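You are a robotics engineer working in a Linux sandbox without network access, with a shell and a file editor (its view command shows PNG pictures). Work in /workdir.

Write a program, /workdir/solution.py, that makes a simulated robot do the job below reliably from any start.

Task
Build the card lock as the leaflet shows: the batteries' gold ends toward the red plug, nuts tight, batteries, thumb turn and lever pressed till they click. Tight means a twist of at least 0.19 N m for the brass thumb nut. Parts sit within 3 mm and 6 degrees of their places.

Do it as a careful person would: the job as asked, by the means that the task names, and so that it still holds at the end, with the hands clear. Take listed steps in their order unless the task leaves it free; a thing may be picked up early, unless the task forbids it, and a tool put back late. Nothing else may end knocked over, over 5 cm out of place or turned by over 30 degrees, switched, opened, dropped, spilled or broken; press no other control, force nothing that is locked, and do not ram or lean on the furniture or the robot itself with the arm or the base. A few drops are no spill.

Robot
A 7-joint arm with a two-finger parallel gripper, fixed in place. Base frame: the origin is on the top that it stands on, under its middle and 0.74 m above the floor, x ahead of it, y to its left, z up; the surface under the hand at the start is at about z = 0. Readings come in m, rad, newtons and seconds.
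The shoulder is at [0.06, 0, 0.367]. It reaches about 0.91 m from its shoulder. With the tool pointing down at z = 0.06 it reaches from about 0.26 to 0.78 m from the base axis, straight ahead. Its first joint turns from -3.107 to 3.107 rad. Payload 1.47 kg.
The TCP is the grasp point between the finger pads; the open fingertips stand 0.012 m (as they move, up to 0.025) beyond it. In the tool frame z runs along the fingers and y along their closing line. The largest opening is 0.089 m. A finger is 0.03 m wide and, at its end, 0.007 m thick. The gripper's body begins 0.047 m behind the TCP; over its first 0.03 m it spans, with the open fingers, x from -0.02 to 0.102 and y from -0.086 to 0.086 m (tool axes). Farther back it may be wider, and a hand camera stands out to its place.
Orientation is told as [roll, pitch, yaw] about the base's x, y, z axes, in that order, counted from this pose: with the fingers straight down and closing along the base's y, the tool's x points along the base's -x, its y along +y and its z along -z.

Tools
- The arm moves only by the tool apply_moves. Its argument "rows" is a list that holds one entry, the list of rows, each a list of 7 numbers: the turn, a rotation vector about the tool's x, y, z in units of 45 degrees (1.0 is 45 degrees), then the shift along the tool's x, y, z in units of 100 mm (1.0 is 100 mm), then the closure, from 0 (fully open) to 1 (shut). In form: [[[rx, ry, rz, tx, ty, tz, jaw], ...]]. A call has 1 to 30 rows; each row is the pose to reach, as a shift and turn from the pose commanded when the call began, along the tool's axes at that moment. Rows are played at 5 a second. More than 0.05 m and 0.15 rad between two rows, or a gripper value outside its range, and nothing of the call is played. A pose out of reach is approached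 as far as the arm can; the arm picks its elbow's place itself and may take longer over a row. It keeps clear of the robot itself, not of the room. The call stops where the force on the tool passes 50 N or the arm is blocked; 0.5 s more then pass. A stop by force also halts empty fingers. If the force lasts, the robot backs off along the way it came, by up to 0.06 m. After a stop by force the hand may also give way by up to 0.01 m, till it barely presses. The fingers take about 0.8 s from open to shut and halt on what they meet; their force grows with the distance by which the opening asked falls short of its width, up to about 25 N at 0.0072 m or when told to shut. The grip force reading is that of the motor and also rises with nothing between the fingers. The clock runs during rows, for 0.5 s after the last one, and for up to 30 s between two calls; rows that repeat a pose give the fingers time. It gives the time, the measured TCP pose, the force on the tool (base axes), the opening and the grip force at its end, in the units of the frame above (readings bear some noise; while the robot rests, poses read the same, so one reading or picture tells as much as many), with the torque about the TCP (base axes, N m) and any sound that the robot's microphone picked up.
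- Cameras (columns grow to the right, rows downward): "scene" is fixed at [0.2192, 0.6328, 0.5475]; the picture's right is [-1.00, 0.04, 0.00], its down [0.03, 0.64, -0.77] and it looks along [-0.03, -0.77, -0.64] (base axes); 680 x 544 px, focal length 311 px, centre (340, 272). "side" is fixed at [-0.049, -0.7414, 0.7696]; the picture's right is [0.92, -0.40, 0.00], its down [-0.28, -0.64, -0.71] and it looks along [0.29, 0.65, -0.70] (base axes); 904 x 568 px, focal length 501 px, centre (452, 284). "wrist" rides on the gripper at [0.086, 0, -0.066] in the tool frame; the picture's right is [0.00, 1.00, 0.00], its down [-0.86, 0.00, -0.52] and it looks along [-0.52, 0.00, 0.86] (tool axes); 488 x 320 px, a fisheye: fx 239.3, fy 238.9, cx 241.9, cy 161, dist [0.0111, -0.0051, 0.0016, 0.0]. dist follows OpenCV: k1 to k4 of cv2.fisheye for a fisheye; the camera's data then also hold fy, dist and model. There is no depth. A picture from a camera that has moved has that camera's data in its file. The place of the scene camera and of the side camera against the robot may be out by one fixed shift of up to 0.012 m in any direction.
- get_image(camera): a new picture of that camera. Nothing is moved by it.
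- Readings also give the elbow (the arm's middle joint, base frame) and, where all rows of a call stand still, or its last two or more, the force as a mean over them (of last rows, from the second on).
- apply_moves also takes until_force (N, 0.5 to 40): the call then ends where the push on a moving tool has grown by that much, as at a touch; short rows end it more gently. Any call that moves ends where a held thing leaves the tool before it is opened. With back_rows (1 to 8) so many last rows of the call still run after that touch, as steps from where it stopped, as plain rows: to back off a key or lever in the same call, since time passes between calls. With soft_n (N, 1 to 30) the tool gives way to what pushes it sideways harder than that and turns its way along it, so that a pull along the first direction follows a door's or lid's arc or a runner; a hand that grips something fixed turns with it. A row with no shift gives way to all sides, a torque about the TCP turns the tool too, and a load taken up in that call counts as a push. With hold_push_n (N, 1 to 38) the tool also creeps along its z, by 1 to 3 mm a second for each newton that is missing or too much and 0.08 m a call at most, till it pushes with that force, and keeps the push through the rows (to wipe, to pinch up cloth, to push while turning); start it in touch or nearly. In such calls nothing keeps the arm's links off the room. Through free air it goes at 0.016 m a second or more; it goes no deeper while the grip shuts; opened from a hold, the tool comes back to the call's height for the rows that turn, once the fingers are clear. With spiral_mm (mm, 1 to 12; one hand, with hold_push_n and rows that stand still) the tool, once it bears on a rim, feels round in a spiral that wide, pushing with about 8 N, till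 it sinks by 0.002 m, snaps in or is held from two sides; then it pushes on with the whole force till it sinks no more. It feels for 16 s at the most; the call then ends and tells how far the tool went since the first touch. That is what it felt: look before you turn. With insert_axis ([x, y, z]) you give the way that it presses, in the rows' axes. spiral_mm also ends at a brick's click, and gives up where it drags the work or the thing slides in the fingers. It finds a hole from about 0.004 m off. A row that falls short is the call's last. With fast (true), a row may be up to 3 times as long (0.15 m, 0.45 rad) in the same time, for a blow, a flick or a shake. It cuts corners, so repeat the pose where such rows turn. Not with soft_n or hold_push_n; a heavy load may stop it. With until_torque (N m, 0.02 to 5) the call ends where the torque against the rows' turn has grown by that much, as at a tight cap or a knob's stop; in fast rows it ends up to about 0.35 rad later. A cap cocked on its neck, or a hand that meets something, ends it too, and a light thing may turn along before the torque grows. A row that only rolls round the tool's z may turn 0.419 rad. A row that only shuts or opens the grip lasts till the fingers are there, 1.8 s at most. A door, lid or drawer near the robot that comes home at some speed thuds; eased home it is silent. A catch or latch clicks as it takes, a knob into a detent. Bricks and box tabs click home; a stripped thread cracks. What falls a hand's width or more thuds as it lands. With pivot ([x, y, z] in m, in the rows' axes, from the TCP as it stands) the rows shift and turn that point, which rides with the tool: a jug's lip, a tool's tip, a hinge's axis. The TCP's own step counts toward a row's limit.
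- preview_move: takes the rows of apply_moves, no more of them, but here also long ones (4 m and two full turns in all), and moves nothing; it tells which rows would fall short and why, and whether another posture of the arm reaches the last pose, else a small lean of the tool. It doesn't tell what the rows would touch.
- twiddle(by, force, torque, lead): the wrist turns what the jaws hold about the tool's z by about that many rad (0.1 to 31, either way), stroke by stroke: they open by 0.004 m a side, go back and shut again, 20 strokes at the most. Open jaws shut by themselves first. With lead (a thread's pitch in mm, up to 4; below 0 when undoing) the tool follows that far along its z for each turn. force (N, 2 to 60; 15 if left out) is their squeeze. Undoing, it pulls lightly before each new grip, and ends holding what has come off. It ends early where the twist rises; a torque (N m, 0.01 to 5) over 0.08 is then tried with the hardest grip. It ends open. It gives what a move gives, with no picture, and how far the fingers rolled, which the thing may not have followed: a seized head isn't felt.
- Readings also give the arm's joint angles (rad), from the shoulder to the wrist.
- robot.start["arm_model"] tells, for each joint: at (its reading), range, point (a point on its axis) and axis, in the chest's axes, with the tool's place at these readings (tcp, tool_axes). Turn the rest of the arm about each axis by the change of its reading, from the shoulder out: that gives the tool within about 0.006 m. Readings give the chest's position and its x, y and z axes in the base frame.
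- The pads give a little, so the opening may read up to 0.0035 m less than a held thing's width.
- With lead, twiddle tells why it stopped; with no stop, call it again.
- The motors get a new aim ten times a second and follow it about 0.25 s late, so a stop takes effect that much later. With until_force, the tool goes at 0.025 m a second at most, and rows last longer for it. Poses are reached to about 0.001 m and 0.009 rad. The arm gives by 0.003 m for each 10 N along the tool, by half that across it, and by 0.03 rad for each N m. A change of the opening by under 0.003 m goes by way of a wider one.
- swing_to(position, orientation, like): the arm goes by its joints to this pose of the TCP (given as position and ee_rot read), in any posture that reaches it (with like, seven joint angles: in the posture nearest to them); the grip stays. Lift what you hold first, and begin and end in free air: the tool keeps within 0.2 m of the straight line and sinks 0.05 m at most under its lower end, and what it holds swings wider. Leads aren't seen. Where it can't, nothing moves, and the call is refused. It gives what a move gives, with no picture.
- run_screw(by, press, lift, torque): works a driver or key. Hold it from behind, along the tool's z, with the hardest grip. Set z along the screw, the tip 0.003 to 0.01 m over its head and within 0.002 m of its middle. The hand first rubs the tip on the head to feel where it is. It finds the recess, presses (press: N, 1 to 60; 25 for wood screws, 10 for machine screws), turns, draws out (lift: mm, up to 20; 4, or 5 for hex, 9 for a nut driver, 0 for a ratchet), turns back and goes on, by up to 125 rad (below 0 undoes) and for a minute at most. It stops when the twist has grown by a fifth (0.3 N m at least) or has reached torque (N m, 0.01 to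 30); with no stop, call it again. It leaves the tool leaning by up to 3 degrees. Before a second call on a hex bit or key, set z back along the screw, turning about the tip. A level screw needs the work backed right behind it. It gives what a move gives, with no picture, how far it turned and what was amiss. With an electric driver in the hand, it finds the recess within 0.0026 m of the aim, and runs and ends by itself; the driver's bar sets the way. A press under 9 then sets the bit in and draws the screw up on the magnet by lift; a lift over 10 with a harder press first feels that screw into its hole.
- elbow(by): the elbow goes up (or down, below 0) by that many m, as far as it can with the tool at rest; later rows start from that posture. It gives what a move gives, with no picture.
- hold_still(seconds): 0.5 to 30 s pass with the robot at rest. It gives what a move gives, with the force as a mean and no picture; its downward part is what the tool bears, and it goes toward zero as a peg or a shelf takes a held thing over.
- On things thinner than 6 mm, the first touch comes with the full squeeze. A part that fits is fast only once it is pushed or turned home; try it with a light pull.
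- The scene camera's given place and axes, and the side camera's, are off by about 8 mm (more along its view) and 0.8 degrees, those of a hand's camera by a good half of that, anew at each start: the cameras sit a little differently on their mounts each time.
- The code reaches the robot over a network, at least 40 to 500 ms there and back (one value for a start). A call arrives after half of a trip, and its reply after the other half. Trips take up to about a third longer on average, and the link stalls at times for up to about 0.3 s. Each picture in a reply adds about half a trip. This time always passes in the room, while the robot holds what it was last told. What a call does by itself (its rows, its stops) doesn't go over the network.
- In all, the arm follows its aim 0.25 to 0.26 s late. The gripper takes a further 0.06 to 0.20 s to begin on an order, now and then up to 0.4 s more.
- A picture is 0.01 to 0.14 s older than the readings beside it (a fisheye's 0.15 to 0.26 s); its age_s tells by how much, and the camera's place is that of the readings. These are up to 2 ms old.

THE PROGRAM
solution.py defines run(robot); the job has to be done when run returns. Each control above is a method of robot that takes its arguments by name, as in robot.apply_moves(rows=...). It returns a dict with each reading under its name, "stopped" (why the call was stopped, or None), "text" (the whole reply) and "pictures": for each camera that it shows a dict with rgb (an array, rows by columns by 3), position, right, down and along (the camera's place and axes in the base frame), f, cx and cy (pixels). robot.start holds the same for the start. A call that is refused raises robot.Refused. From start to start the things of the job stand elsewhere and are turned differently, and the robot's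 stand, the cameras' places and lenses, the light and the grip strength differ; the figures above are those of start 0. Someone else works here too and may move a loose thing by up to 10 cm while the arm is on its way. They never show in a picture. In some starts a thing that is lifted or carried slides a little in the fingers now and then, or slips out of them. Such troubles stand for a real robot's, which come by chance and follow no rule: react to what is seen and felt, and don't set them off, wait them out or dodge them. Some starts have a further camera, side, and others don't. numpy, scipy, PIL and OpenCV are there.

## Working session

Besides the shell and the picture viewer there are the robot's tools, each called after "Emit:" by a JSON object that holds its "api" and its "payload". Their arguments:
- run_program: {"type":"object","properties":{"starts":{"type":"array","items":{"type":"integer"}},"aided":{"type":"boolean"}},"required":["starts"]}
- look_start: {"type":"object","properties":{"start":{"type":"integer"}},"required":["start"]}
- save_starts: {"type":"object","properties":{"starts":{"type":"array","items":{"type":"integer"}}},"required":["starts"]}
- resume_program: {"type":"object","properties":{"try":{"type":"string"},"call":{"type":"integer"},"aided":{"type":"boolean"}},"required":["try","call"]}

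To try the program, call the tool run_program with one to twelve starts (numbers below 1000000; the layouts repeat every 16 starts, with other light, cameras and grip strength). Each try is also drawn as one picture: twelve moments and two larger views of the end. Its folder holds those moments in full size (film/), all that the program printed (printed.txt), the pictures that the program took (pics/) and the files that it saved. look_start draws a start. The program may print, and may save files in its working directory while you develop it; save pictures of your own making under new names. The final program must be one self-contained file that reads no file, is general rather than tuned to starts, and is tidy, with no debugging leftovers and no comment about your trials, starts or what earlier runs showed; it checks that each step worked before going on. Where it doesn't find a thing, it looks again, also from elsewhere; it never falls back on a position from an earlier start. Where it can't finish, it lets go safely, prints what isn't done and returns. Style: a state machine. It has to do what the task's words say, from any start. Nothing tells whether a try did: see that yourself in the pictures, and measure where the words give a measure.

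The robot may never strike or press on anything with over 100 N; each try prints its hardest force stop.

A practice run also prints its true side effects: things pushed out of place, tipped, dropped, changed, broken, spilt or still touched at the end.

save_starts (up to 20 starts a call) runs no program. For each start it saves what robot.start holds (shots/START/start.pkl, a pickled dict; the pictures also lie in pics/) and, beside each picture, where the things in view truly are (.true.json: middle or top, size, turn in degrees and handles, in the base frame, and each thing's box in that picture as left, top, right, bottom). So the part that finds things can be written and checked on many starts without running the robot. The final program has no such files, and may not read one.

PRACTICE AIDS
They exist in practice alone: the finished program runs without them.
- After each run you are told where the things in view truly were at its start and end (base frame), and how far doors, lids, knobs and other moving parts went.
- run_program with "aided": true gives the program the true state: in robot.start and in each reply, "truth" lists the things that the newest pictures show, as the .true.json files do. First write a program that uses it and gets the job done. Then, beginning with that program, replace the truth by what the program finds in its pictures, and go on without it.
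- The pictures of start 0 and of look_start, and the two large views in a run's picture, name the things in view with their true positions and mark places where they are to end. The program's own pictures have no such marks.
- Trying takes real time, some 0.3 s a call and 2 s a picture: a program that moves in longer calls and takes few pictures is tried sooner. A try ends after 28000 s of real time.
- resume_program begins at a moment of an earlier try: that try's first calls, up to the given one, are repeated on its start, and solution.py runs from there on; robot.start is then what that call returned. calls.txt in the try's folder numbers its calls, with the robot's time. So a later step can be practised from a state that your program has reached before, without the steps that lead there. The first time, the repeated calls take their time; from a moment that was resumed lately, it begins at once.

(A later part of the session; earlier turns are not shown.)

View /workdir/v/a.png

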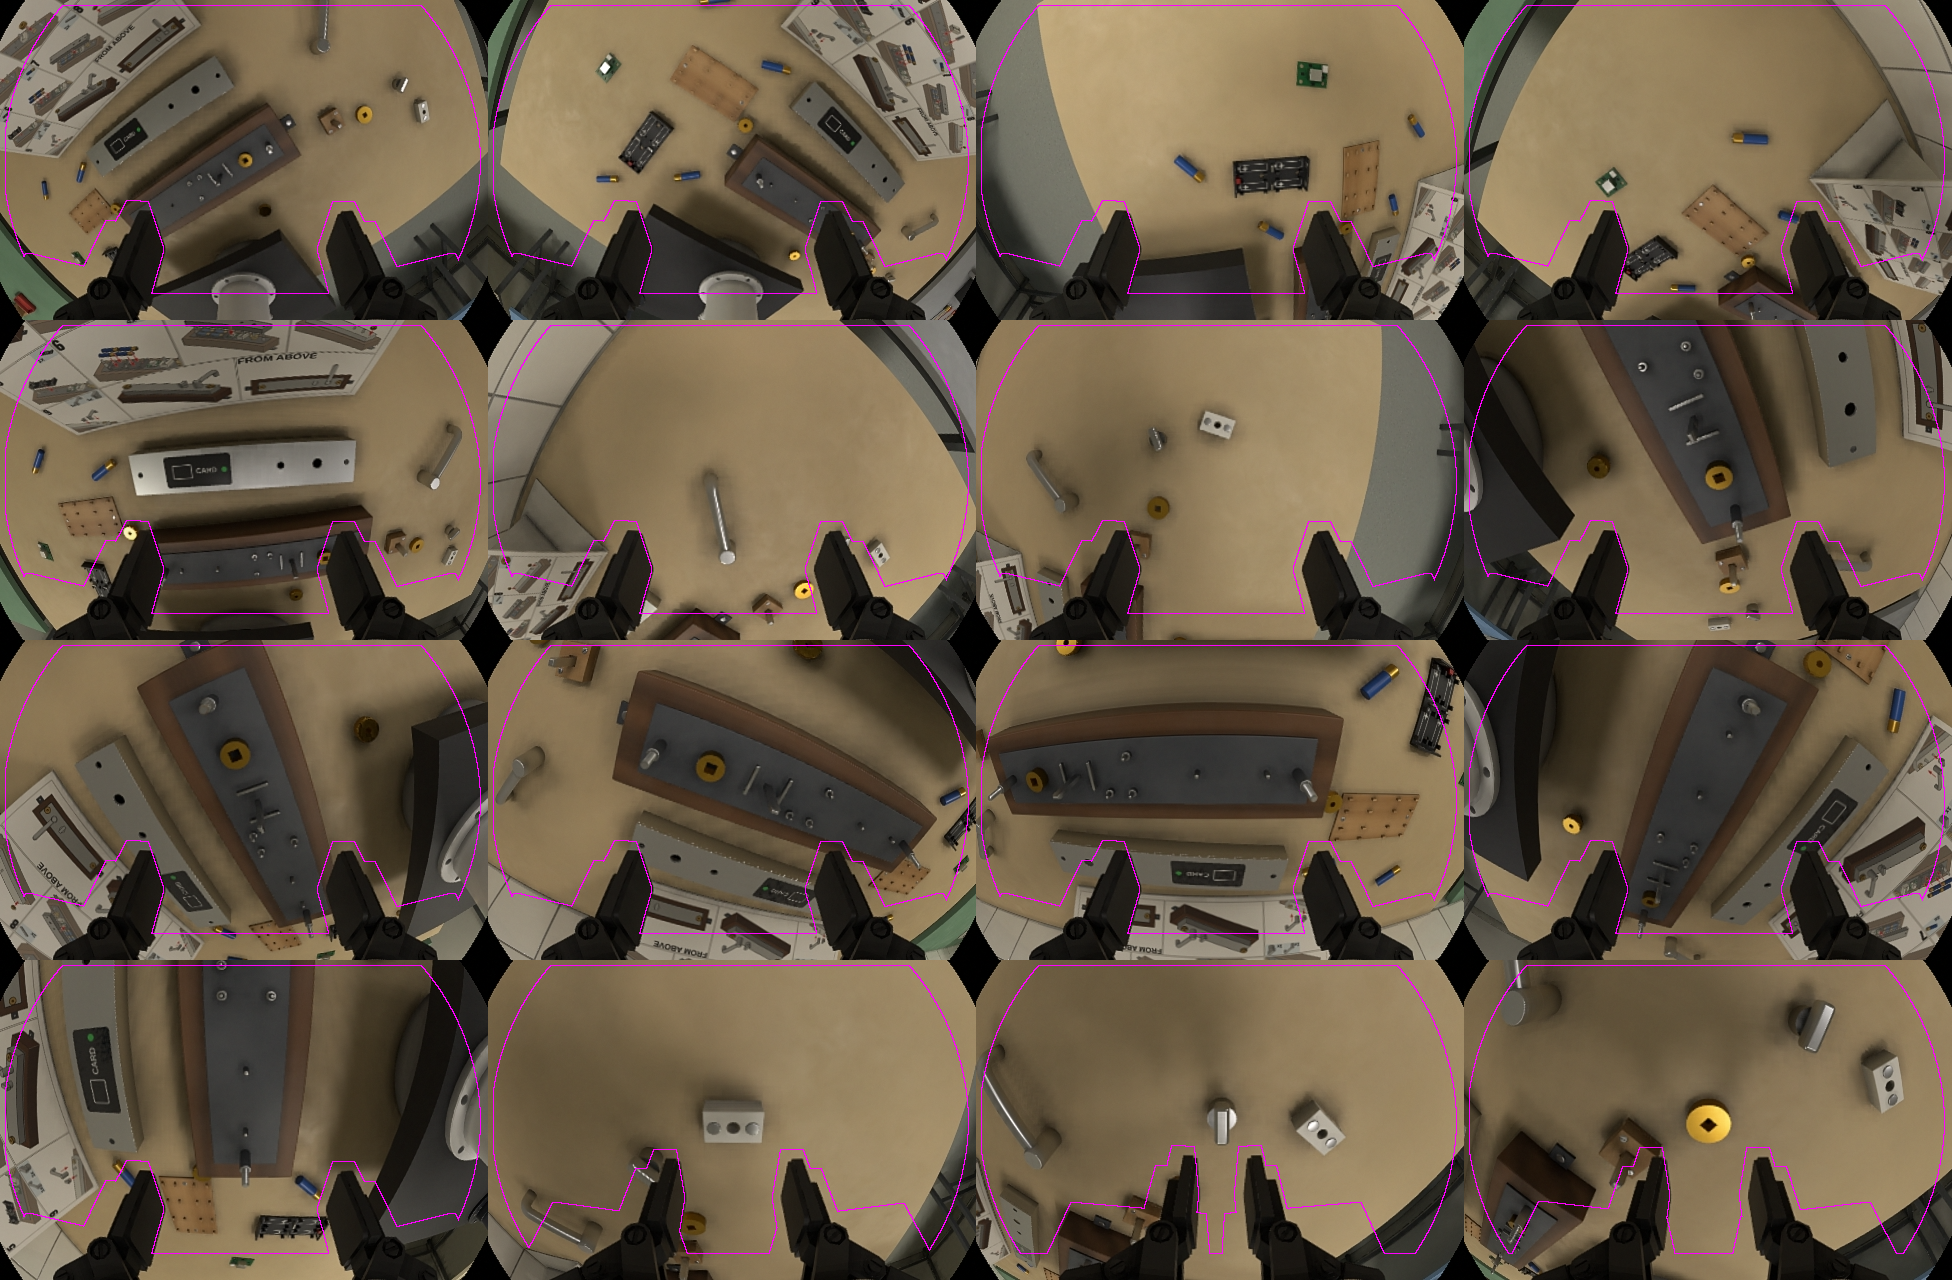

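View /workdir/v/b.png

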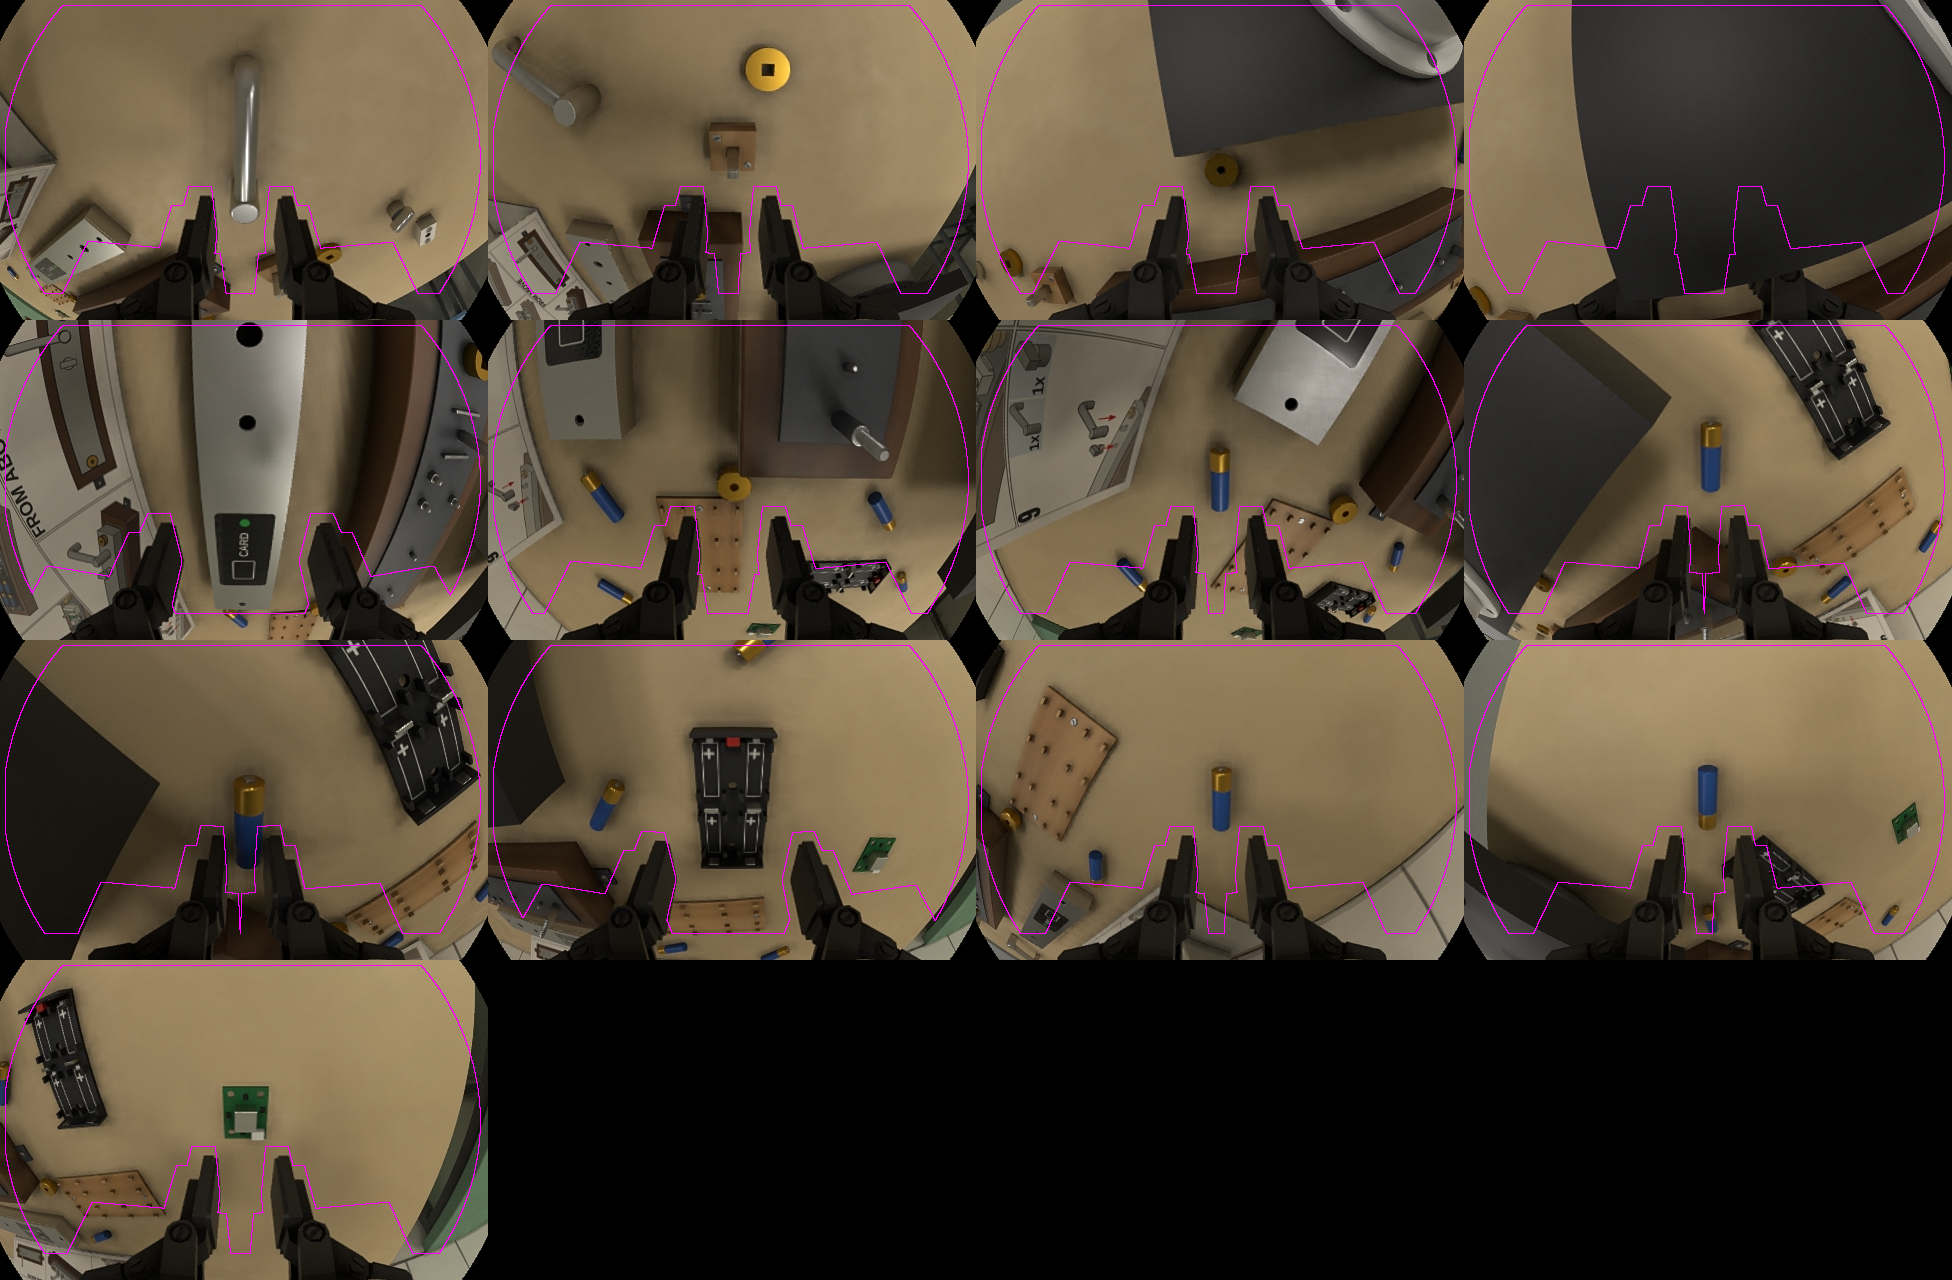

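Emit:
{"api": "run_program", "payload": {"starts": [49,51,52,53,54,55,56,58,59,60,61,63], "aided": true}}

```text
start 49: the program ran to its end; ended at 116 s after 71 calls; force stops 0; side effects: none; picture: runs/011_start49/film.png
truly, at the start (base frame, m): square spindle middle [0.236, -0.41, 0.027], turned -90.0 degrees; brass cam middle [0.44, -0.645, 0.006], turned -97.0 degrees; motor unit middle [0.176, -0.364, 0.009], turned -8.0 degrees; reader board middle [0.198, 0.358, 0.007], turned 165.0 degrees; battery holder middle [0.235, 0.226, 0.009], turned -71.0 degrees; lock cover middle [0.396, -0.162, 0.014], turned 87.0 degrees; blue battery middle [0.313, 0.246, 0.007], turned 64.0 degrees; blue battery middle [0.329, 0.148, 0.011], turned -17.0 degrees; blue battery middle [0.463, 0.168, 0.007], turned 83.0 degrees; blue battery middle [0.426, 0.259, 0.007], turned 89.0 degrees; brass thumb nut middle [0.488, 0.226, 0.007], turned 9.0 degrees; brass thumb nut middle [0.111, -0.541, 0.007], turned -128.0 degrees; thumb turn middle [0.235, -0.603, 0.014], turned -63.0 degrees; lever handle middle [0.39, -0.493, 0.02], turned 73.0 degrees
truly, at the end (base frame, m): square spindle middle [0.236, -0.41, 0.027], turned -90.0 degrees; brass cam middle [0.44, -0.645, 0.006], turned -97.0 degrees; motor unit middle [0.176, -0.364, 0.009], turned -8.0 degrees; reader board middle [0.198, 0.358, 0.007], turned 165.0 degrees; battery holder middle [0.235, 0.226, 0.009], turned -71.0 degrees; lock cover middle [0.396, -0.162, 0.014], turned 87.0 degrees; blue battery middle [0.313, 0.246, 0.007], turned 64.0 degrees; blue battery middle [0.329, 0.148, 0.011], turned -17.0 degrees; blue battery middle [0.463, 0.168, 0.007], turned 83.0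 degrees; blue battery middle [0.426, 0.259, 0.007], turned 89.0 degrees; brass thumb nut middle [0.488, 0.226, 0.007], turned 9.0 degrees; brass thumb nut middle [0.111, -0.541, 0.007], turned -128.0 degrees; thumb turn middle [0.235, -0.603, 0.014], turned -63.0 degrees; lever handle middle [0.39, -0.493, 0.02], turned 73.0 degrees

start 51: the program ran to its end; ended at 126 s after 77 calls; force stops 0; side effects: none; picture: runs/011_start51/film.png
truly, at the start (base frame, m): square spindle middle [0.236, -0.46, 0.027], turned -90.0 degrees; brass cam middle [0.078, -0.255, 0.006], turned -167.0 degrees; motor unit middle [0.373, -0.617, 0.009], turned 157.0 degrees; reader board middle [0.466, 0.139, 0.007], turned -113.0 degrees; battery holder middle [0.201, 0.065, 0.009], turned -63.0 degrees; lock cover middle [0.429, -0.218, 0.014], turned -89.0 degrees; blue battery middle [0.425, 0.3, 0.007], turned -115.0 degrees; blue battery middle [0.316, 0.264, 0.007], turned -76.0 degrees; blue battery middle [0.166, 0.203, 0.007], turned -68.0 degrees; blue battery middle [0.288, 0.326, 0.007], turned -140.0 degrees; brass thumb nut middle [0.367, 0.229, 0.007], turned 53.0 degrees; brass thumb nut middle [0.132, -0.39, 0.007], turned 144.0 degrees; thumb turn middle [0.272, -0.601, 0.014], turned -159.0 degrees; lever handle middle [0.346, -0.439, 0.02], turned 17.0 degrees; leaflet middle [0.597, -0.222, 0.133], turned -89.0 degrees
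truly, at the end (base frame, m): square spindle middle [0.236, -0.46, 0.027], turned -90.0 degrees; brass cam middle [0.078, -0.255, 0.006], turned -167.0 degrees; motor unit middle [0.373, -0.617, 0.009], turned 157.0 degrees; reader board middle [0.466, 0.139, 0.007], turned -113.0 degrees; battery holder middle [0.201, 0.065, 0.009], turned -63.0 degrees; lock cover middle [0.429, -0.218, 0.014], turned -89.0 degrees; blue battery middle [0.425, 0.3, 0.007], turned -115.0 degrees; blue battery middle [0.316, 0.264, 0.007], turned -76.0 degrees; blue battery middle [0.166, 0.203, 0.007], turned -68.0 degrees; blue battery middle [0.288, 0.326, 0.007], turned -140.0 degrees; brass thumb nut middle [0.367, 0.229, 0.007], turned 53.0 degrees; brass thumb nut middle [0.132, -0.39, 0.007], turned 144.0 degrees; thumb turn middle [0.272, -0.601, 0.014], turned -159.0 degrees; lever handle middle [0.346, -0.439, 0.02], turned 17.0 degrees
down battery holder [0.2  0.07] 1.1 [1.5  1.58 4.71] None []
down battery [0.17 0.2 ] 2.4 [-0.96  1.91  3.09] None []

start 52: the program ran to its end; ended at 131 s after 79 calls; force stops 0; side effects: none; picture: runs/011_start52/film.png
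truly, at the start (base frame, m): square spindle middle [0.236, -0.41, 0.027], turned -90.0 degrees; brass cam middle [0.083, -0.329, 0.006], turned -32.0 degrees; motor unit middle [0.232, -0.577, 0.009], turned -25.0 degrees; reader board middle [0.482, 0.227, 0.007], turned -174.0 degrees; battery holder middle [0.19, 0.06, 0.009], turned 64.0 degrees; lock cover middle [0.395, -0.167, 0.014], turned -93.0 degrees; blue battery middle [0.39, 0.021, 0.007], turned 1.0 degrees; blue battery middle [0.207, 0.225, 0.007], turned 110.0 degrees; blue battery middle [0.509, 0.105, 0.007], turned -132.0 degrees; blue battery middle [0.238, 0.381, 0.007], turned 14.0 degrees; brass thumb nut middle [0.514, 0.162, 0.007], turned -91.0 degrees; brass thumb nut middle [0.318, -0.444, 0.007], turned 51.0 degrees; thumb turn middle [0.104, -0.462, 0.014], turned -60.0 degrees; lever handle middle [0.416, -0.519, 0.02], turned 24.0 degrees
truly, at the end (base frame, m): square spindle middle [0.236, -0.41, 0.027], turned -90.0 degrees; brass cam middle [0.083, -0.329, 0.006], turned -32.0 degrees; motor unit middle [0.232, -0.577, 0.009], turned -25.0 degrees; reader board middle [0.482, 0.227, 0.007], turned -174.0 degrees; battery holder middle [0.19, 0.06, 0.009], turned 64.0 degrees; lock cover middle [0.395, -0.167, 0.014], turned -93.0 degrees; blue battery middle [0.39, 0.021, 0.007], turned 1.0 degrees; blue battery middle [0.207, 0.225, 0.007], turned 110.0 degrees; blue battery middle [0.509, 0.105, 0.007], turned -132.0 degrees; blue battery middle [0.238, 0.381, 0.007], turned 14.0 degrees; brass thumb nut middle [0.514, 0.162, 0.007], turned -91.0 degrees; brass thumb nut middle [0.318, -0.444, 0.007], turned 51.0 degrees; thumb turn middle [0.104, -0.462, 0.014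], turned -60.0 degrees; lever handle middle [0.416, -0.519, 0.02], turned 24.0 degrees
down battery holder [0.19 0.06] 2.0 [ 0.53 -0.1   3.21] None []
down battery [0.51 0.1 ] 1.5 [-0.2  -0.2   3.53] None []

start 53: the program ran to its end; ended at 139 s after 81 calls; force stops 0; side effects: none; picture: runs/011_start53/film.png
truly, at the start (base frame, m): square spindle middle [0.236, -0.36, 0.027], turned -90.0 degrees; brass cam middle [0.504, -0.398, 0.006], turned 23.0 degrees; motor unit middle [0.088, -0.524, 0.009], turned -66.0 degrees; reader board middle [0.507, 0.335, 0.007], turned 168.0 degrees; battery holder middle [0.238, 0.31, 0.009], turned 96.0 degrees; lock cover middle [0.407, -0.137, 0.014], turned 81.0 degrees; blue battery middle [0.243, 0.144, 0.007], turned -22.0 degrees; blue battery middle [0.151, 0.237, 0.007], turned 137.0 degrees; blue battery middle [0.465, 0.225, 0.007], turned -124.0 degrees; blue battery middle [0.162, -0.129, 0.007], turned 29.0 degrees; brass thumb nut middle [0.425, 0.096, 0.007], turned 128.0 degrees; brass thumb nut middle [0.348, -0.615, 0.007], turned -97.0 degrees; thumb turn middle [0.099, -0.261, 0.014], turned -66.0 degrees; lever handle middle [0.219, -0.444, 0.02], turned -74.0 degrees; leaflet middle [0.587, -0.069, 0.133], turned -90.0 degrees
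truly, at the end (base frame, m): square spindle middle [0.236, -0.36, 0.027], turned -90.0 degrees; brass cam middle [0.504, -0.398, 0.006], turned 23.0 degrees; motor unit middle [0.088, -0.524, 0.009], turned -66.0 degrees; reader board middle [0.507, 0.335, 0.007], turned 168.0 degrees; battery holder middle [0.238, 0.31, 0.009], turned 96.0 degrees; lock cover middle [0.407, -0.137, 0.014], turned 81.0 degrees; blue battery middle [0.243, 0.144, 0.007], turned -22.0 degrees; blue battery middle [0.151, 0.237, 0.007], turned 137.0 degrees; blue battery middle [0.465, 0.225, 0.007], turned -124.0 degrees; blue battery middle [0.162, -0.129, 0.007], turned 29.0 degrees; brass thumb nut middle [0.425, 0.096, 0.007], turned 128.0 degrees; brass thumb nut middle [0.348, -0.615, 0.007], turned -97.0 degrees; thumb turn middle [0.099, -0.261, 0.014], turned -66.0 degrees; lever handle middle [0.219, -0.444, 0.02], turned -74.0 degrees; leaflet middle [0.587, -0.069, 0.133], turned -90.0 degrees
down battery [ 0.16 -0.13] 2.4 [2.3  0.06 3.47] None []
down battery [0.15 0.24] 1.8 [-1.49  1.52  5.27] None []

start 54: the program ran to its end; ended at 132 s after 83 calls; force stops 0; side effects: none; picture: runs/011_start54/film.png
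truly, at the start (base frame, m): square spindle middle [0.236, -0.41, 0.027], turned -90.0 degrees; brass cam middle [0.312, -0.37, 0.006], turned -63.0 degrees; motor unit middle [0.298, -0.474, 0.009], turned 107.0 degrees; reader board middle [0.385, 0.348, 0.007], turned 52.0 degrees; battery holder middle [0.183, 0.053, 0.009], turned 81.0 degrees; lock cover middle [0.386, -0.16, 0.014], turned -94.0 degrees; blue battery middle [0.505, 0.046, 0.007], turned -5.0 degrees; blue battery middle [0.446, 0.144, 0.007], turned 76.0 degrees; blue battery middle [0.183, 0.288, 0.007], turned 74.0 degrees; blue battery middle [0.272, 0.218, 0.007], turned 20.0 degrees; brass thumb nut middle [0.479, 0.275, 0.007], turned 113.0 degrees; brass thumb nut middle [0.135, -0.246, 0.007], turned -100.0 degrees; thumb turn middle [0.437, -0.555, 0.014], turned -101.0 degrees; lever handle middle [0.065, -0.35, 0.02], turned 22.0 degrees; leaflet middle [0.578, -0.245, 0.133], turned -86.0 degrees
truly, at the end (base frame, m): square spindle middle [0.236, -0.41, 0.027], turned -90.0 degrees; brass cam middle [0.312, -0.37, 0.006], turned -63.0 degrees; motor unit middle [0.298, -0.474, 0.009], turned 107.0 degrees; reader board middle [0.385, 0.348, 0.007], turned 52.0 degrees; battery holder middle [0.183, 0.053, 0.009], turned 81.0 degrees; lock cover middle [0.386, -0.16, 0.014], turned -94.0 degrees; blue battery middle [0.505, 0.046, 0.007], turned -5.0 degrees; blue battery middle [0.446, 0.144, 0.007], turned 76.0 degrees; blue battery middle [0.183, 0.288, 0.007], turned 74.0 degrees; blue battery middle [0.272, 0.218, 0.007], turned 20.0 degrees; brass thumb nut middle [0.479, 0.275, 0.007], turned 113.0 degrees; brass thumb nut middle [0.135, -0.246, 0.007], turned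 -100.0 degrees; thumb turn middle [0.437, -0.555, 0.014], turned -101.0 degrees; lever handle middle [0.065, -0.35, 0.02], turned 22.0 degrees
down battery holder [0.18 0.05] 1.6 [-0.31  0.06  4.12] None []

start 55: the program ran to its end; ended at 110 s after 83 calls; force stops 0; side effects: none; picture: runs/011_start55/film.png
truly, at the start (base frame, m): square spindle middle [0.236, -0.46, 0.027], turned -90.0 degrees; brass cam middle [0.294, -0.563, 0.006], turned 25.0 degrees; motor unit middle [0.162, -0.543, 0.009], turned -13.0 degrees; reader board middle [0.471, 0.183, 0.007], turned -163.0 degrees; battery holder middle [0.221, 0.315, 0.009], turned 97.0 degrees; lock cover middle [0.397, -0.238, 0.014], turned 95.0 degrees; blue battery middle [0.44, 0.112, 0.007], turned 158.0 degrees; blue battery middle [0.407, -0.036, 0.007], turned 130.0 degrees; blue battery middle [0.172, -0.006, 0.007], turned 58.0 degrees; blue battery middle [0.399, -0.006, 0.007], turned 1.0 degrees; brass thumb nut middle [0.533, 0.077, 0.007], turned 61.0 degrees; brass thumb nut middle [0.329, -0.665, 0.007], turned 18.0 degrees; thumb turn middle [0.127, -0.615, 0.014], turned 137.0 degrees; lever handle middle [0.115, -0.292, 0.02], turned 178.0 degrees; leaflet middle [0.572, -0.278, 0.133], turned -94.0 degrees
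truly, at the end (base frame, m): square spindle middle [0.236, -0.46, 0.027], turned -90.0 degrees; brass cam middle [0.294, -0.563, 0.006], turned 25.0 degrees; motor unit middle [0.162, -0.543, 0.009], turned -13.0 degrees; reader board middle [0.471, 0.183, 0.007], turned -163.0 degrees; battery holder middle [0.221, 0.315, 0.009], turned 97.0 degrees; lock cover middle [0.397, -0.238, 0.014], turned 95.0 degrees; blue battery middle [0.44, 0.112, 0.007], turned 158.0 degrees; blue battery middle [0.407, -0.036, 0.007], turned 130.0 degrees; blue battery middle [0.172, -0.006, 0.007], turned 58.0 degrees; blue battery middle [0.399, -0.006, 0.007], turned 1.0 degrees; brass thumb nut middle [0.533, 0.077, 0.007], turned 61.0 degrees; brass thumb nut middle [0.329, -0.665, 0.007], turned 18.0 degrees; thumb turn middle [0.127, -0.615, 0.014], turned 137.0 degrees; lever handle middle [0.115, -0.292, 0.02], turned 178.0 degrees
down battery [ 0.41 -0.04] 1.0 [0.2  0.1  4.13] None []
down battery [ 0.4  -0.01] 1.3 [-0.65  0.27  4.14] None []
down battery [ 0.17 -0.01] 2.5 [1.56 2.21 3.23] None []

start 56: the program ran to its end; ended at 128 s after 82 calls; force stops 0; side effects: none; picture: runs/011_start56/film.png
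truly, at the start (base frame, m): square spindle middle [0.236, -0.51, 0.027], turned -90.0 degrees; brass cam middle [0.32, -0.563, 0.006], turned -78.0 degrees; motor unit middle [0.098, -0.387, 0.009], turned 136.0 degrees; reader board middle [0.449, 0.047, 0.007], turned 145.0 degrees; battery holder middle [0.253, 0.074, 0.009], turned -72.0 degrees; lock cover middle [0.385, -0.311, 0.014], turned -85.0 degrees; blue battery middle [0.438, 0.241, 0.007], turned -74.0 degrees; blue battery middle [0.355, -0.098, 0.007], turned -86.0 degrees; blue battery middle [0.13, 0.258, 0.007], turned -13.0 degrees; blue battery middle [0.343, 0.235, 0.007], turned -180.0 degrees; brass thumb nut middle [0.354, 0.166, 0.007], turned -47.0 degrees; brass thumb nut middle [0.225, -0.65, 0.007], turned -106.0 degrees; thumb turn middle [0.423, -0.551, 0.014], turned 34.0 degrees; lever handle middle [0.407, -0.636, 0.02], turned 89.0 degrees
truly, at the end (base frame, m): square spindle middle [0.236, -0.51, 0.027], turned -90.0 degrees; brass cam middle [0.32, -0.563, 0.006], turned -78.0 degrees; motor unit middle [0.098, -0.387, 0.009], turned 136.0 degrees; reader board middle [0.449, 0.047, 0.007], turned 145.0 degrees; battery holder middle [0.253, 0.074, 0.009], turned -72.0 degrees; lock cover middle [0.385, -0.311, 0.014], turned -85.0 degrees; blue battery middle [0.438, 0.241, 0.007], turned -74.0 degrees; blue battery middle [0.355, -0.098, 0.007], turned -86.0 degrees; blue battery middle [0.13, 0.258, 0.007], turned -13.0 degrees; blue battery middle [0.343, 0.235, 0.007], turned -180.0 degrees; brass thumb nut middle [0.354, 0.166, 0.007], turned -47.0 degrees; brass thumb nut middle [0.225, -0.65, 0.007], turned -106.0 degrees; thumb turn middle [0.423, -0.551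, 0.014], turned 34.0 degrees; lever handle middle [0.407, -0.636, 0.02], turned 89.0 degrees
down battery [ 0.35 -0.1 ] 1.3 [0.3  0.55 3.63] None []
down battery holder [0.25 0.07] 0.7 [ 0.25 -0.01  3.44] None []
down battery [0.13 0.26] 1.6 [ 0.79  0.1  42.53] None ["out of reach, approached as far as the arm can: row 3 (row 3: the arm would meet the robot's body; short by 0.01 m and 0.0 rad)"]

start 58: the program ran to its end; ended at 113 s after 75 calls; force stops 0; side effects: none; picture: runs/011_start58/film.png
truly, at the start (base frame, m): square spindle middle [0.236, -0.41, 0.027], turned -90.0 degrees; brass cam middle [0.247, -0.572, 0.006], turned 95.0 degrees; motor unit middle [0.404, -0.529, 0.009], turned -42.0 degrees; reader board middle [0.21, 0.309, 0.007], turned 114.0 degrees; battery holder middle [0.163, 0.142, 0.009], turned -90.0 degrees; lock cover middle [0.413, -0.147, 0.014], turned 94.0 degrees; blue battery middle [0.343, 0.285, 0.007], turned -123.0 degrees; blue battery middle [0.215, 0.391, 0.007], turned 166.0 degrees; blue battery middle [0.399, 0.138, 0.01], turned -44.0 degrees; blue battery middle [0.447, 0.074, 0.007], turned 15.0 degrees; brass thumb nut middle [0.519, 0.1, 0.007], turned -104.0 degrees; brass thumb nut middle [0.376, -0.349, 0.007], turned -45.0 degrees; thumb turn middle [0.096, -0.261, 0.014], turned 2.0 degrees; lever handle middle [0.27, -0.488, 0.02], turned -60.0 degrees; leaflet middle [0.588, -0.178, 0.133], turned -88.0 degrees
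truly, at the end (base frame, m): square spindle middle [0.236, -0.41, 0.027], turned -90.0 degrees; brass cam middle [0.247, -0.572, 0.006], turned 95.0 degrees; motor unit middle [0.404, -0.529, 0.009], turned -42.0 degrees; reader board middle [0.21, 0.309, 0.007], turned 114.0 degrees; battery holder middle [0.15, 0.093, 0.009], turned -92.0 degrees; lock cover middle [0.413, -0.147, 0.014], turned 94.0 degrees; blue battery middle [0.343, 0.285, 0.007], turned -123.0 degrees; blue battery middle [0.215, 0.391, 0.007], turned 166.0 degrees; blue battery middle [0.399, 0.138, 0.01], turned -44.0 degrees; blue battery middle [0.447, 0.074, 0.007], turned 15.0 degrees; brass thumb nut middle [0.519, 0.1, 0.007], turned -104.0 degrees; brass thumb nut middle [0.376, -0.349, 0.007], turned -45.0 degrees; thumb turn middle [0.096, -0.261, 0.014], turned 2.0 degrees; lever handle middle [0.27, -0.488, 0.02], turned -60.0 degrees
moved leaflet [ 0.46 -0.17] [ 0.49 -0.18] first
down battery holder [0.16 0.14] 1.5 [ 1.53 -0.2   4.52] None []
moved battery holder [0.16 0.14] [0.15 0.09] ('at', 'battery holder')

start 59: the program ran to its end; ended at 141 s after 79 calls; force stops 0; side effects: none; picture: runs/011_start59/film.png
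truly, at the start (base frame, m): square spindle middle [0.236, -0.11, 0.027], turned -90.0 degrees; brass cam middle [0.386, -0.004, 0.006], turned -147.0 degrees; motor unit middle [0.384, -0.242, 0.009], turned -32.0 degrees; reader board middle [0.216, 0.403, 0.007], turned 147.0 degrees; battery holder middle [0.194, 0.618, 0.009], turned -96.0 degrees; lock cover middle [0.384, 0.197, 0.014], turned -87.0 degrees; blue battery middle [0.281, 0.593, 0.007], turned -16.0 degrees; blue battery middle [0.467, 0.526, 0.007], turned 40.0 degrees; blue battery middle [0.574, 0.34, 0.007], turned 108.0 degrees; blue battery middle [0.354, 0.499, 0.011], turned 121.0 degrees; brass thumb nut middle [0.04, 0.494, 0.007], turned -4.0 degrees; brass thumb nut middle [0.175, -0.027, 0.007], turned -66.0 degrees; thumb turn middle [0.345, -0.1, 0.014], turned 18.0 degrees; lever handle middle [0.502, -0.218, 0.02], turned -101.0 degrees
truly, at the end (base frame, m): square spindle middle [0.236, -0.11, 0.027], turned -90.0 degrees; brass cam middle [0.386, -0.004, 0.006], turned -147.0 degrees; motor unit middle [0.384, -0.242, 0.009], turned -32.0 degrees; reader board middle [0.216, 0.403, 0.007], turned 147.0 degrees; battery holder middle [0.194, 0.618, 0.009], turned -96.0 degrees; lock cover middle [0.384, 0.197, 0.014], turned -87.0 degrees; blue battery middle [0.281, 0.593, 0.007], turned -16.0 degrees; blue battery middle [0.467, 0.526, 0.007], turned 40.0 degrees; blue battery middle [0.574, 0.34, 0.007], turned 108.0 degrees; blue battery middle [0.354, 0.499, 0.011], turned 121.0 degrees; brass thumb nut middle [0.04, 0.494, 0.007], turned -4.0 degrees; brass thumb nut middle [0.175, -0.027, 0.007], turned -66.0 degrees; thumb turn middle [0.345, -0.1, 0.014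], turned 18.0 degrees; lever handle middle [0.502, -0.218, 0.02], turned -101.0 degrees
refused [-1.27 -0.59  0.07  2.87  0.23  0.68 -0.83] [-1.39 -0.69 -0.    2.93  0.22  0.78 -1.03] it found no way there; nothing moved
down nut [ 0.17 -0.03] 1.2 [0.14 0.22 3.5 ] None []

start 60: the program ran to its end; ended at 135 s after 83 calls; force stops 0; side effects: none; picture: runs/011_start60/film.png
truly, at the start (base frame, m): square spindle middle [0.018, -0.315, 0.027], turned -135.0 degrees; brass cam middle [-0.211, -0.364, 0.006], turned -88.0 degrees; motor unit middle [0.143, -0.446, 0.009], turned 103.0 degrees; reader board middle [0.338, 0.185, 0.007], turned -89.0 degrees; battery holder middle [0.407, 0.037, 0.009], turned 7.0 degrees; lock cover middle [0.272, -0.275, 0.014], turned 42.0 degrees; blue battery middle [0.603, -0.103, 0.007], turned -164.0 degrees; blue battery middle [0.547, -0.055, 0.007], turned -152.0 degrees; blue battery middle [0.68, -0.081, 0.007], turned 119.0 degrees; blue battery middle [0.593, 0.107, 0.007], turned -8.0 degrees; brass thumb nut middle [0.498, 0.1, 0.007], turned 135.0 degrees; brass thumb nut middle [-0.006, -0.169, 0.007], turned -115.0 degrees; thumb turn middle [0.036, -0.443, 0.014], turned -84.0 degrees; lever handle middle [0.067, -0.578, 0.02], turned 10.0 degrees; leaflet middle [0.443, -0.349, 0.133], turned -131.0 degrees
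truly, at the end (base frame, m): square spindle middle [0.018, -0.315, 0.027], turned -135.0 degrees; brass cam middle [-0.211, -0.434, 0.006], turned -86.0 degrees; motor unit middle [0.143, -0.446, 0.009], turned 103.0 degrees; reader board middle [0.338, 0.185, 0.007], turned -89.0 degrees; battery holder middle [0.407, 0.037, 0.009], turned 7.0 degrees; lock cover middle [0.272, -0.275, 0.014], turned 42.0 degrees; blue battery middle [0.603, -0.103, 0.007], turned -164.0 degrees; blue battery middle [0.547, -0.055, 0.007], turned -152.0 degrees; blue battery middle [0.68, -0.081, 0.007], turned 119.0 degrees; blue battery middle [0.593, 0.107, 0.007], turned -8.0 degrees; brass thumb nut middle [0.498, 0.1, 0.007], turned 135.0 degrees; brass thumb nut middle [-0.006, -0.169, 0.007], turned -115.0 degrees; thumb turn middle [0.036, -0.443, 0.014], turned -84.0 degrees; lever handle middle [0.067, -0.578, 0.02], turned 10.0 degrees
moved leaflet [ 0.34 -0.3 ] [ 0.37 -0.29] first
moved brass cam [-0.21 -0.36] [-0.21 -0.43] ('pre', 'cam')
down nut [-0.01 -0.17] 1.5 [0.4 0.  4.4] None []

start 61: the program ran to its end; ended at 113 s after 75 calls; force stops 0; side effects: none; picture: runs/011_start61/film.png
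truly, at the start (base frame, m): square spindle middle [0.089, -0.245, 0.027], turned -135.0 degrees; brass cam middle [0.15, -0.281, 0.006], turned -145.0 degrees; motor unit middle [0.063, -0.411, 0.009], turned 117.0 degrees; reader board middle [0.486, 0.257, 0.007], turned 31.0 degrees; battery holder middle [0.469, 0.128, 0.009], turned 88.0 degrees; lock cover middle [0.322, -0.227, 0.014], turned -138.0 degrees; blue battery middle [0.785, 0.144, 0.007], turned 144.0 degrees; blue battery middle [0.647, 0.207, 0.007], turned -50.0 degrees; blue battery middle [0.68, 0.074, 0.007], turned 179.0 degrees; blue battery middle [0.255, 0.118, 0.007], turned -134.0 degrees; brass thumb nut middle [0.663, 0.139, 0.007], turned -35.0 degrees; brass thumb nut middle [-0.003, -0.424, 0.007], turned -32.0 degrees; thumb turn middle [0.169, -0.389, 0.014], turned -47.0 degrees; lever handle middle [0.035, -0.273, 0.02], turned 24.0 degrees
truly, at the end (base frame, m): square spindle middle [0.089, -0.245, 0.027], turned -135.0 degrees; brass cam middle [0.15, -0.281, 0.006], turned -145.0 degrees; motor unit middle [0.063, -0.411, 0.009], turned 117.0 degrees; reader board middle [0.486, 0.257, 0.007], turned 31.0 degrees; battery holder middle [0.469, 0.128, 0.009], turned 88.0 degrees; lock cover middle [0.322, -0.227, 0.014], turned -138.0 degrees; blue battery middle [0.785, 0.144, 0.007], turned 144.0 degrees; blue battery middle [0.647, 0.207, 0.007], turned -50.0 degrees; blue battery middle [0.68, 0.074, 0.007], turned 179.0 degrees; blue battery middle [0.255, 0.118, 0.007], turned -134.0 degrees; brass thumb nut middle [0.663, 0.139, 0.007], turned -35.0 degrees; brass thumb nut middle [-0.003, -0.424, 0.007], turned -32.0 degrees; thumb turn middle [0.169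, -0.389, 0.014], turned -47.0 degrees; lever handle middle [0.035, -0.273, 0.02], turned 24.0 degrees
moved leaflet [ 0.41 -0.23] [ 0.44 -0.2 ] first

start 63: the program ran to its end; ended at 125 s after 76 calls; force stops 0; side effects: none; picture: runs/011_start63/film.png
truly, at the start (base frame, m): square spindle middle [0.236, -0.41, 0.027], turned -90.0 degrees; brass cam middle [0.136, -0.241, 0.006], turned -29.0 degrees; motor unit middle [0.166, -0.527, 0.009], turned -37.0 degrees; reader board middle [0.479, 0.156, 0.007], turned -138.0 degrees; battery holder middle [0.192, 0.144, 0.009], turned -67.0 degrees; lock cover middle [0.41, -0.21, 0.014], turned -88.0 degrees; blue battery middle [0.486, 0.242, 0.007], turned -155.0 degrees; blue battery middle [0.263, 0.215, 0.007], turned -97.0 degrees; blue battery middle [0.384, 0.307, 0.007], turned 155.0 degrees; blue battery middle [0.201, 0.365, 0.007], turned -53.0 degrees; brass thumb nut middle [0.365, 0.362, 0.007], turned -44.0 degrees; brass thumb nut middle [0.34, -0.543, 0.007], turned -110.0 degrees; thumb turn middle [0.29, -0.382, 0.014], turned 155.0 degrees; lever handle middle [0.507, -0.424, 0.02], turned -175.0 degrees; leaflet middle [0.583, -0.122, 0.133], turned -92.0 degrees
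truly, at the end (base frame, m): square spindle middle [0.236, -0.41, 0.027], turned -90.0 degrees; brass cam middle [0.136, -0.241, 0.006], turned -29.0 degrees; motor unit middle [0.166, -0.527, 0.009], turned -37.0 degrees; reader board middle [0.479, 0.156, 0.007], turned -138.0 degrees; battery holder middle [0.192, 0.144, 0.009], turned -67.0 degrees; lock cover middle [0.41, -0.21, 0.014], turned -88.0 degrees; blue battery middle [0.486, 0.242, 0.007], turned -155.0 degrees; blue battery middle [0.263, 0.215, 0.007], turned -97.0 degrees; blue battery middle [0.384, 0.307, 0.007], turned 155.0 degrees; blue battery middle [0.201, 0.365, 0.007], turned -53.0 degrees; brass thumb nut middle [0.365, 0.362, 0.007], turned -44.0 degrees; brass thumb nut middle [0.34, -0.543, 0.007], turned -110.0 degrees; thumb turn middle [0.29, -0.382, 0.014], turned 155.0 degrees; lever handle middle [0.507, -0.424, 0.02], turned -175.0 degrees
down battery holder [0.19 0.14] 0.9 [ 0.57 -0.49  4.13] None []
```

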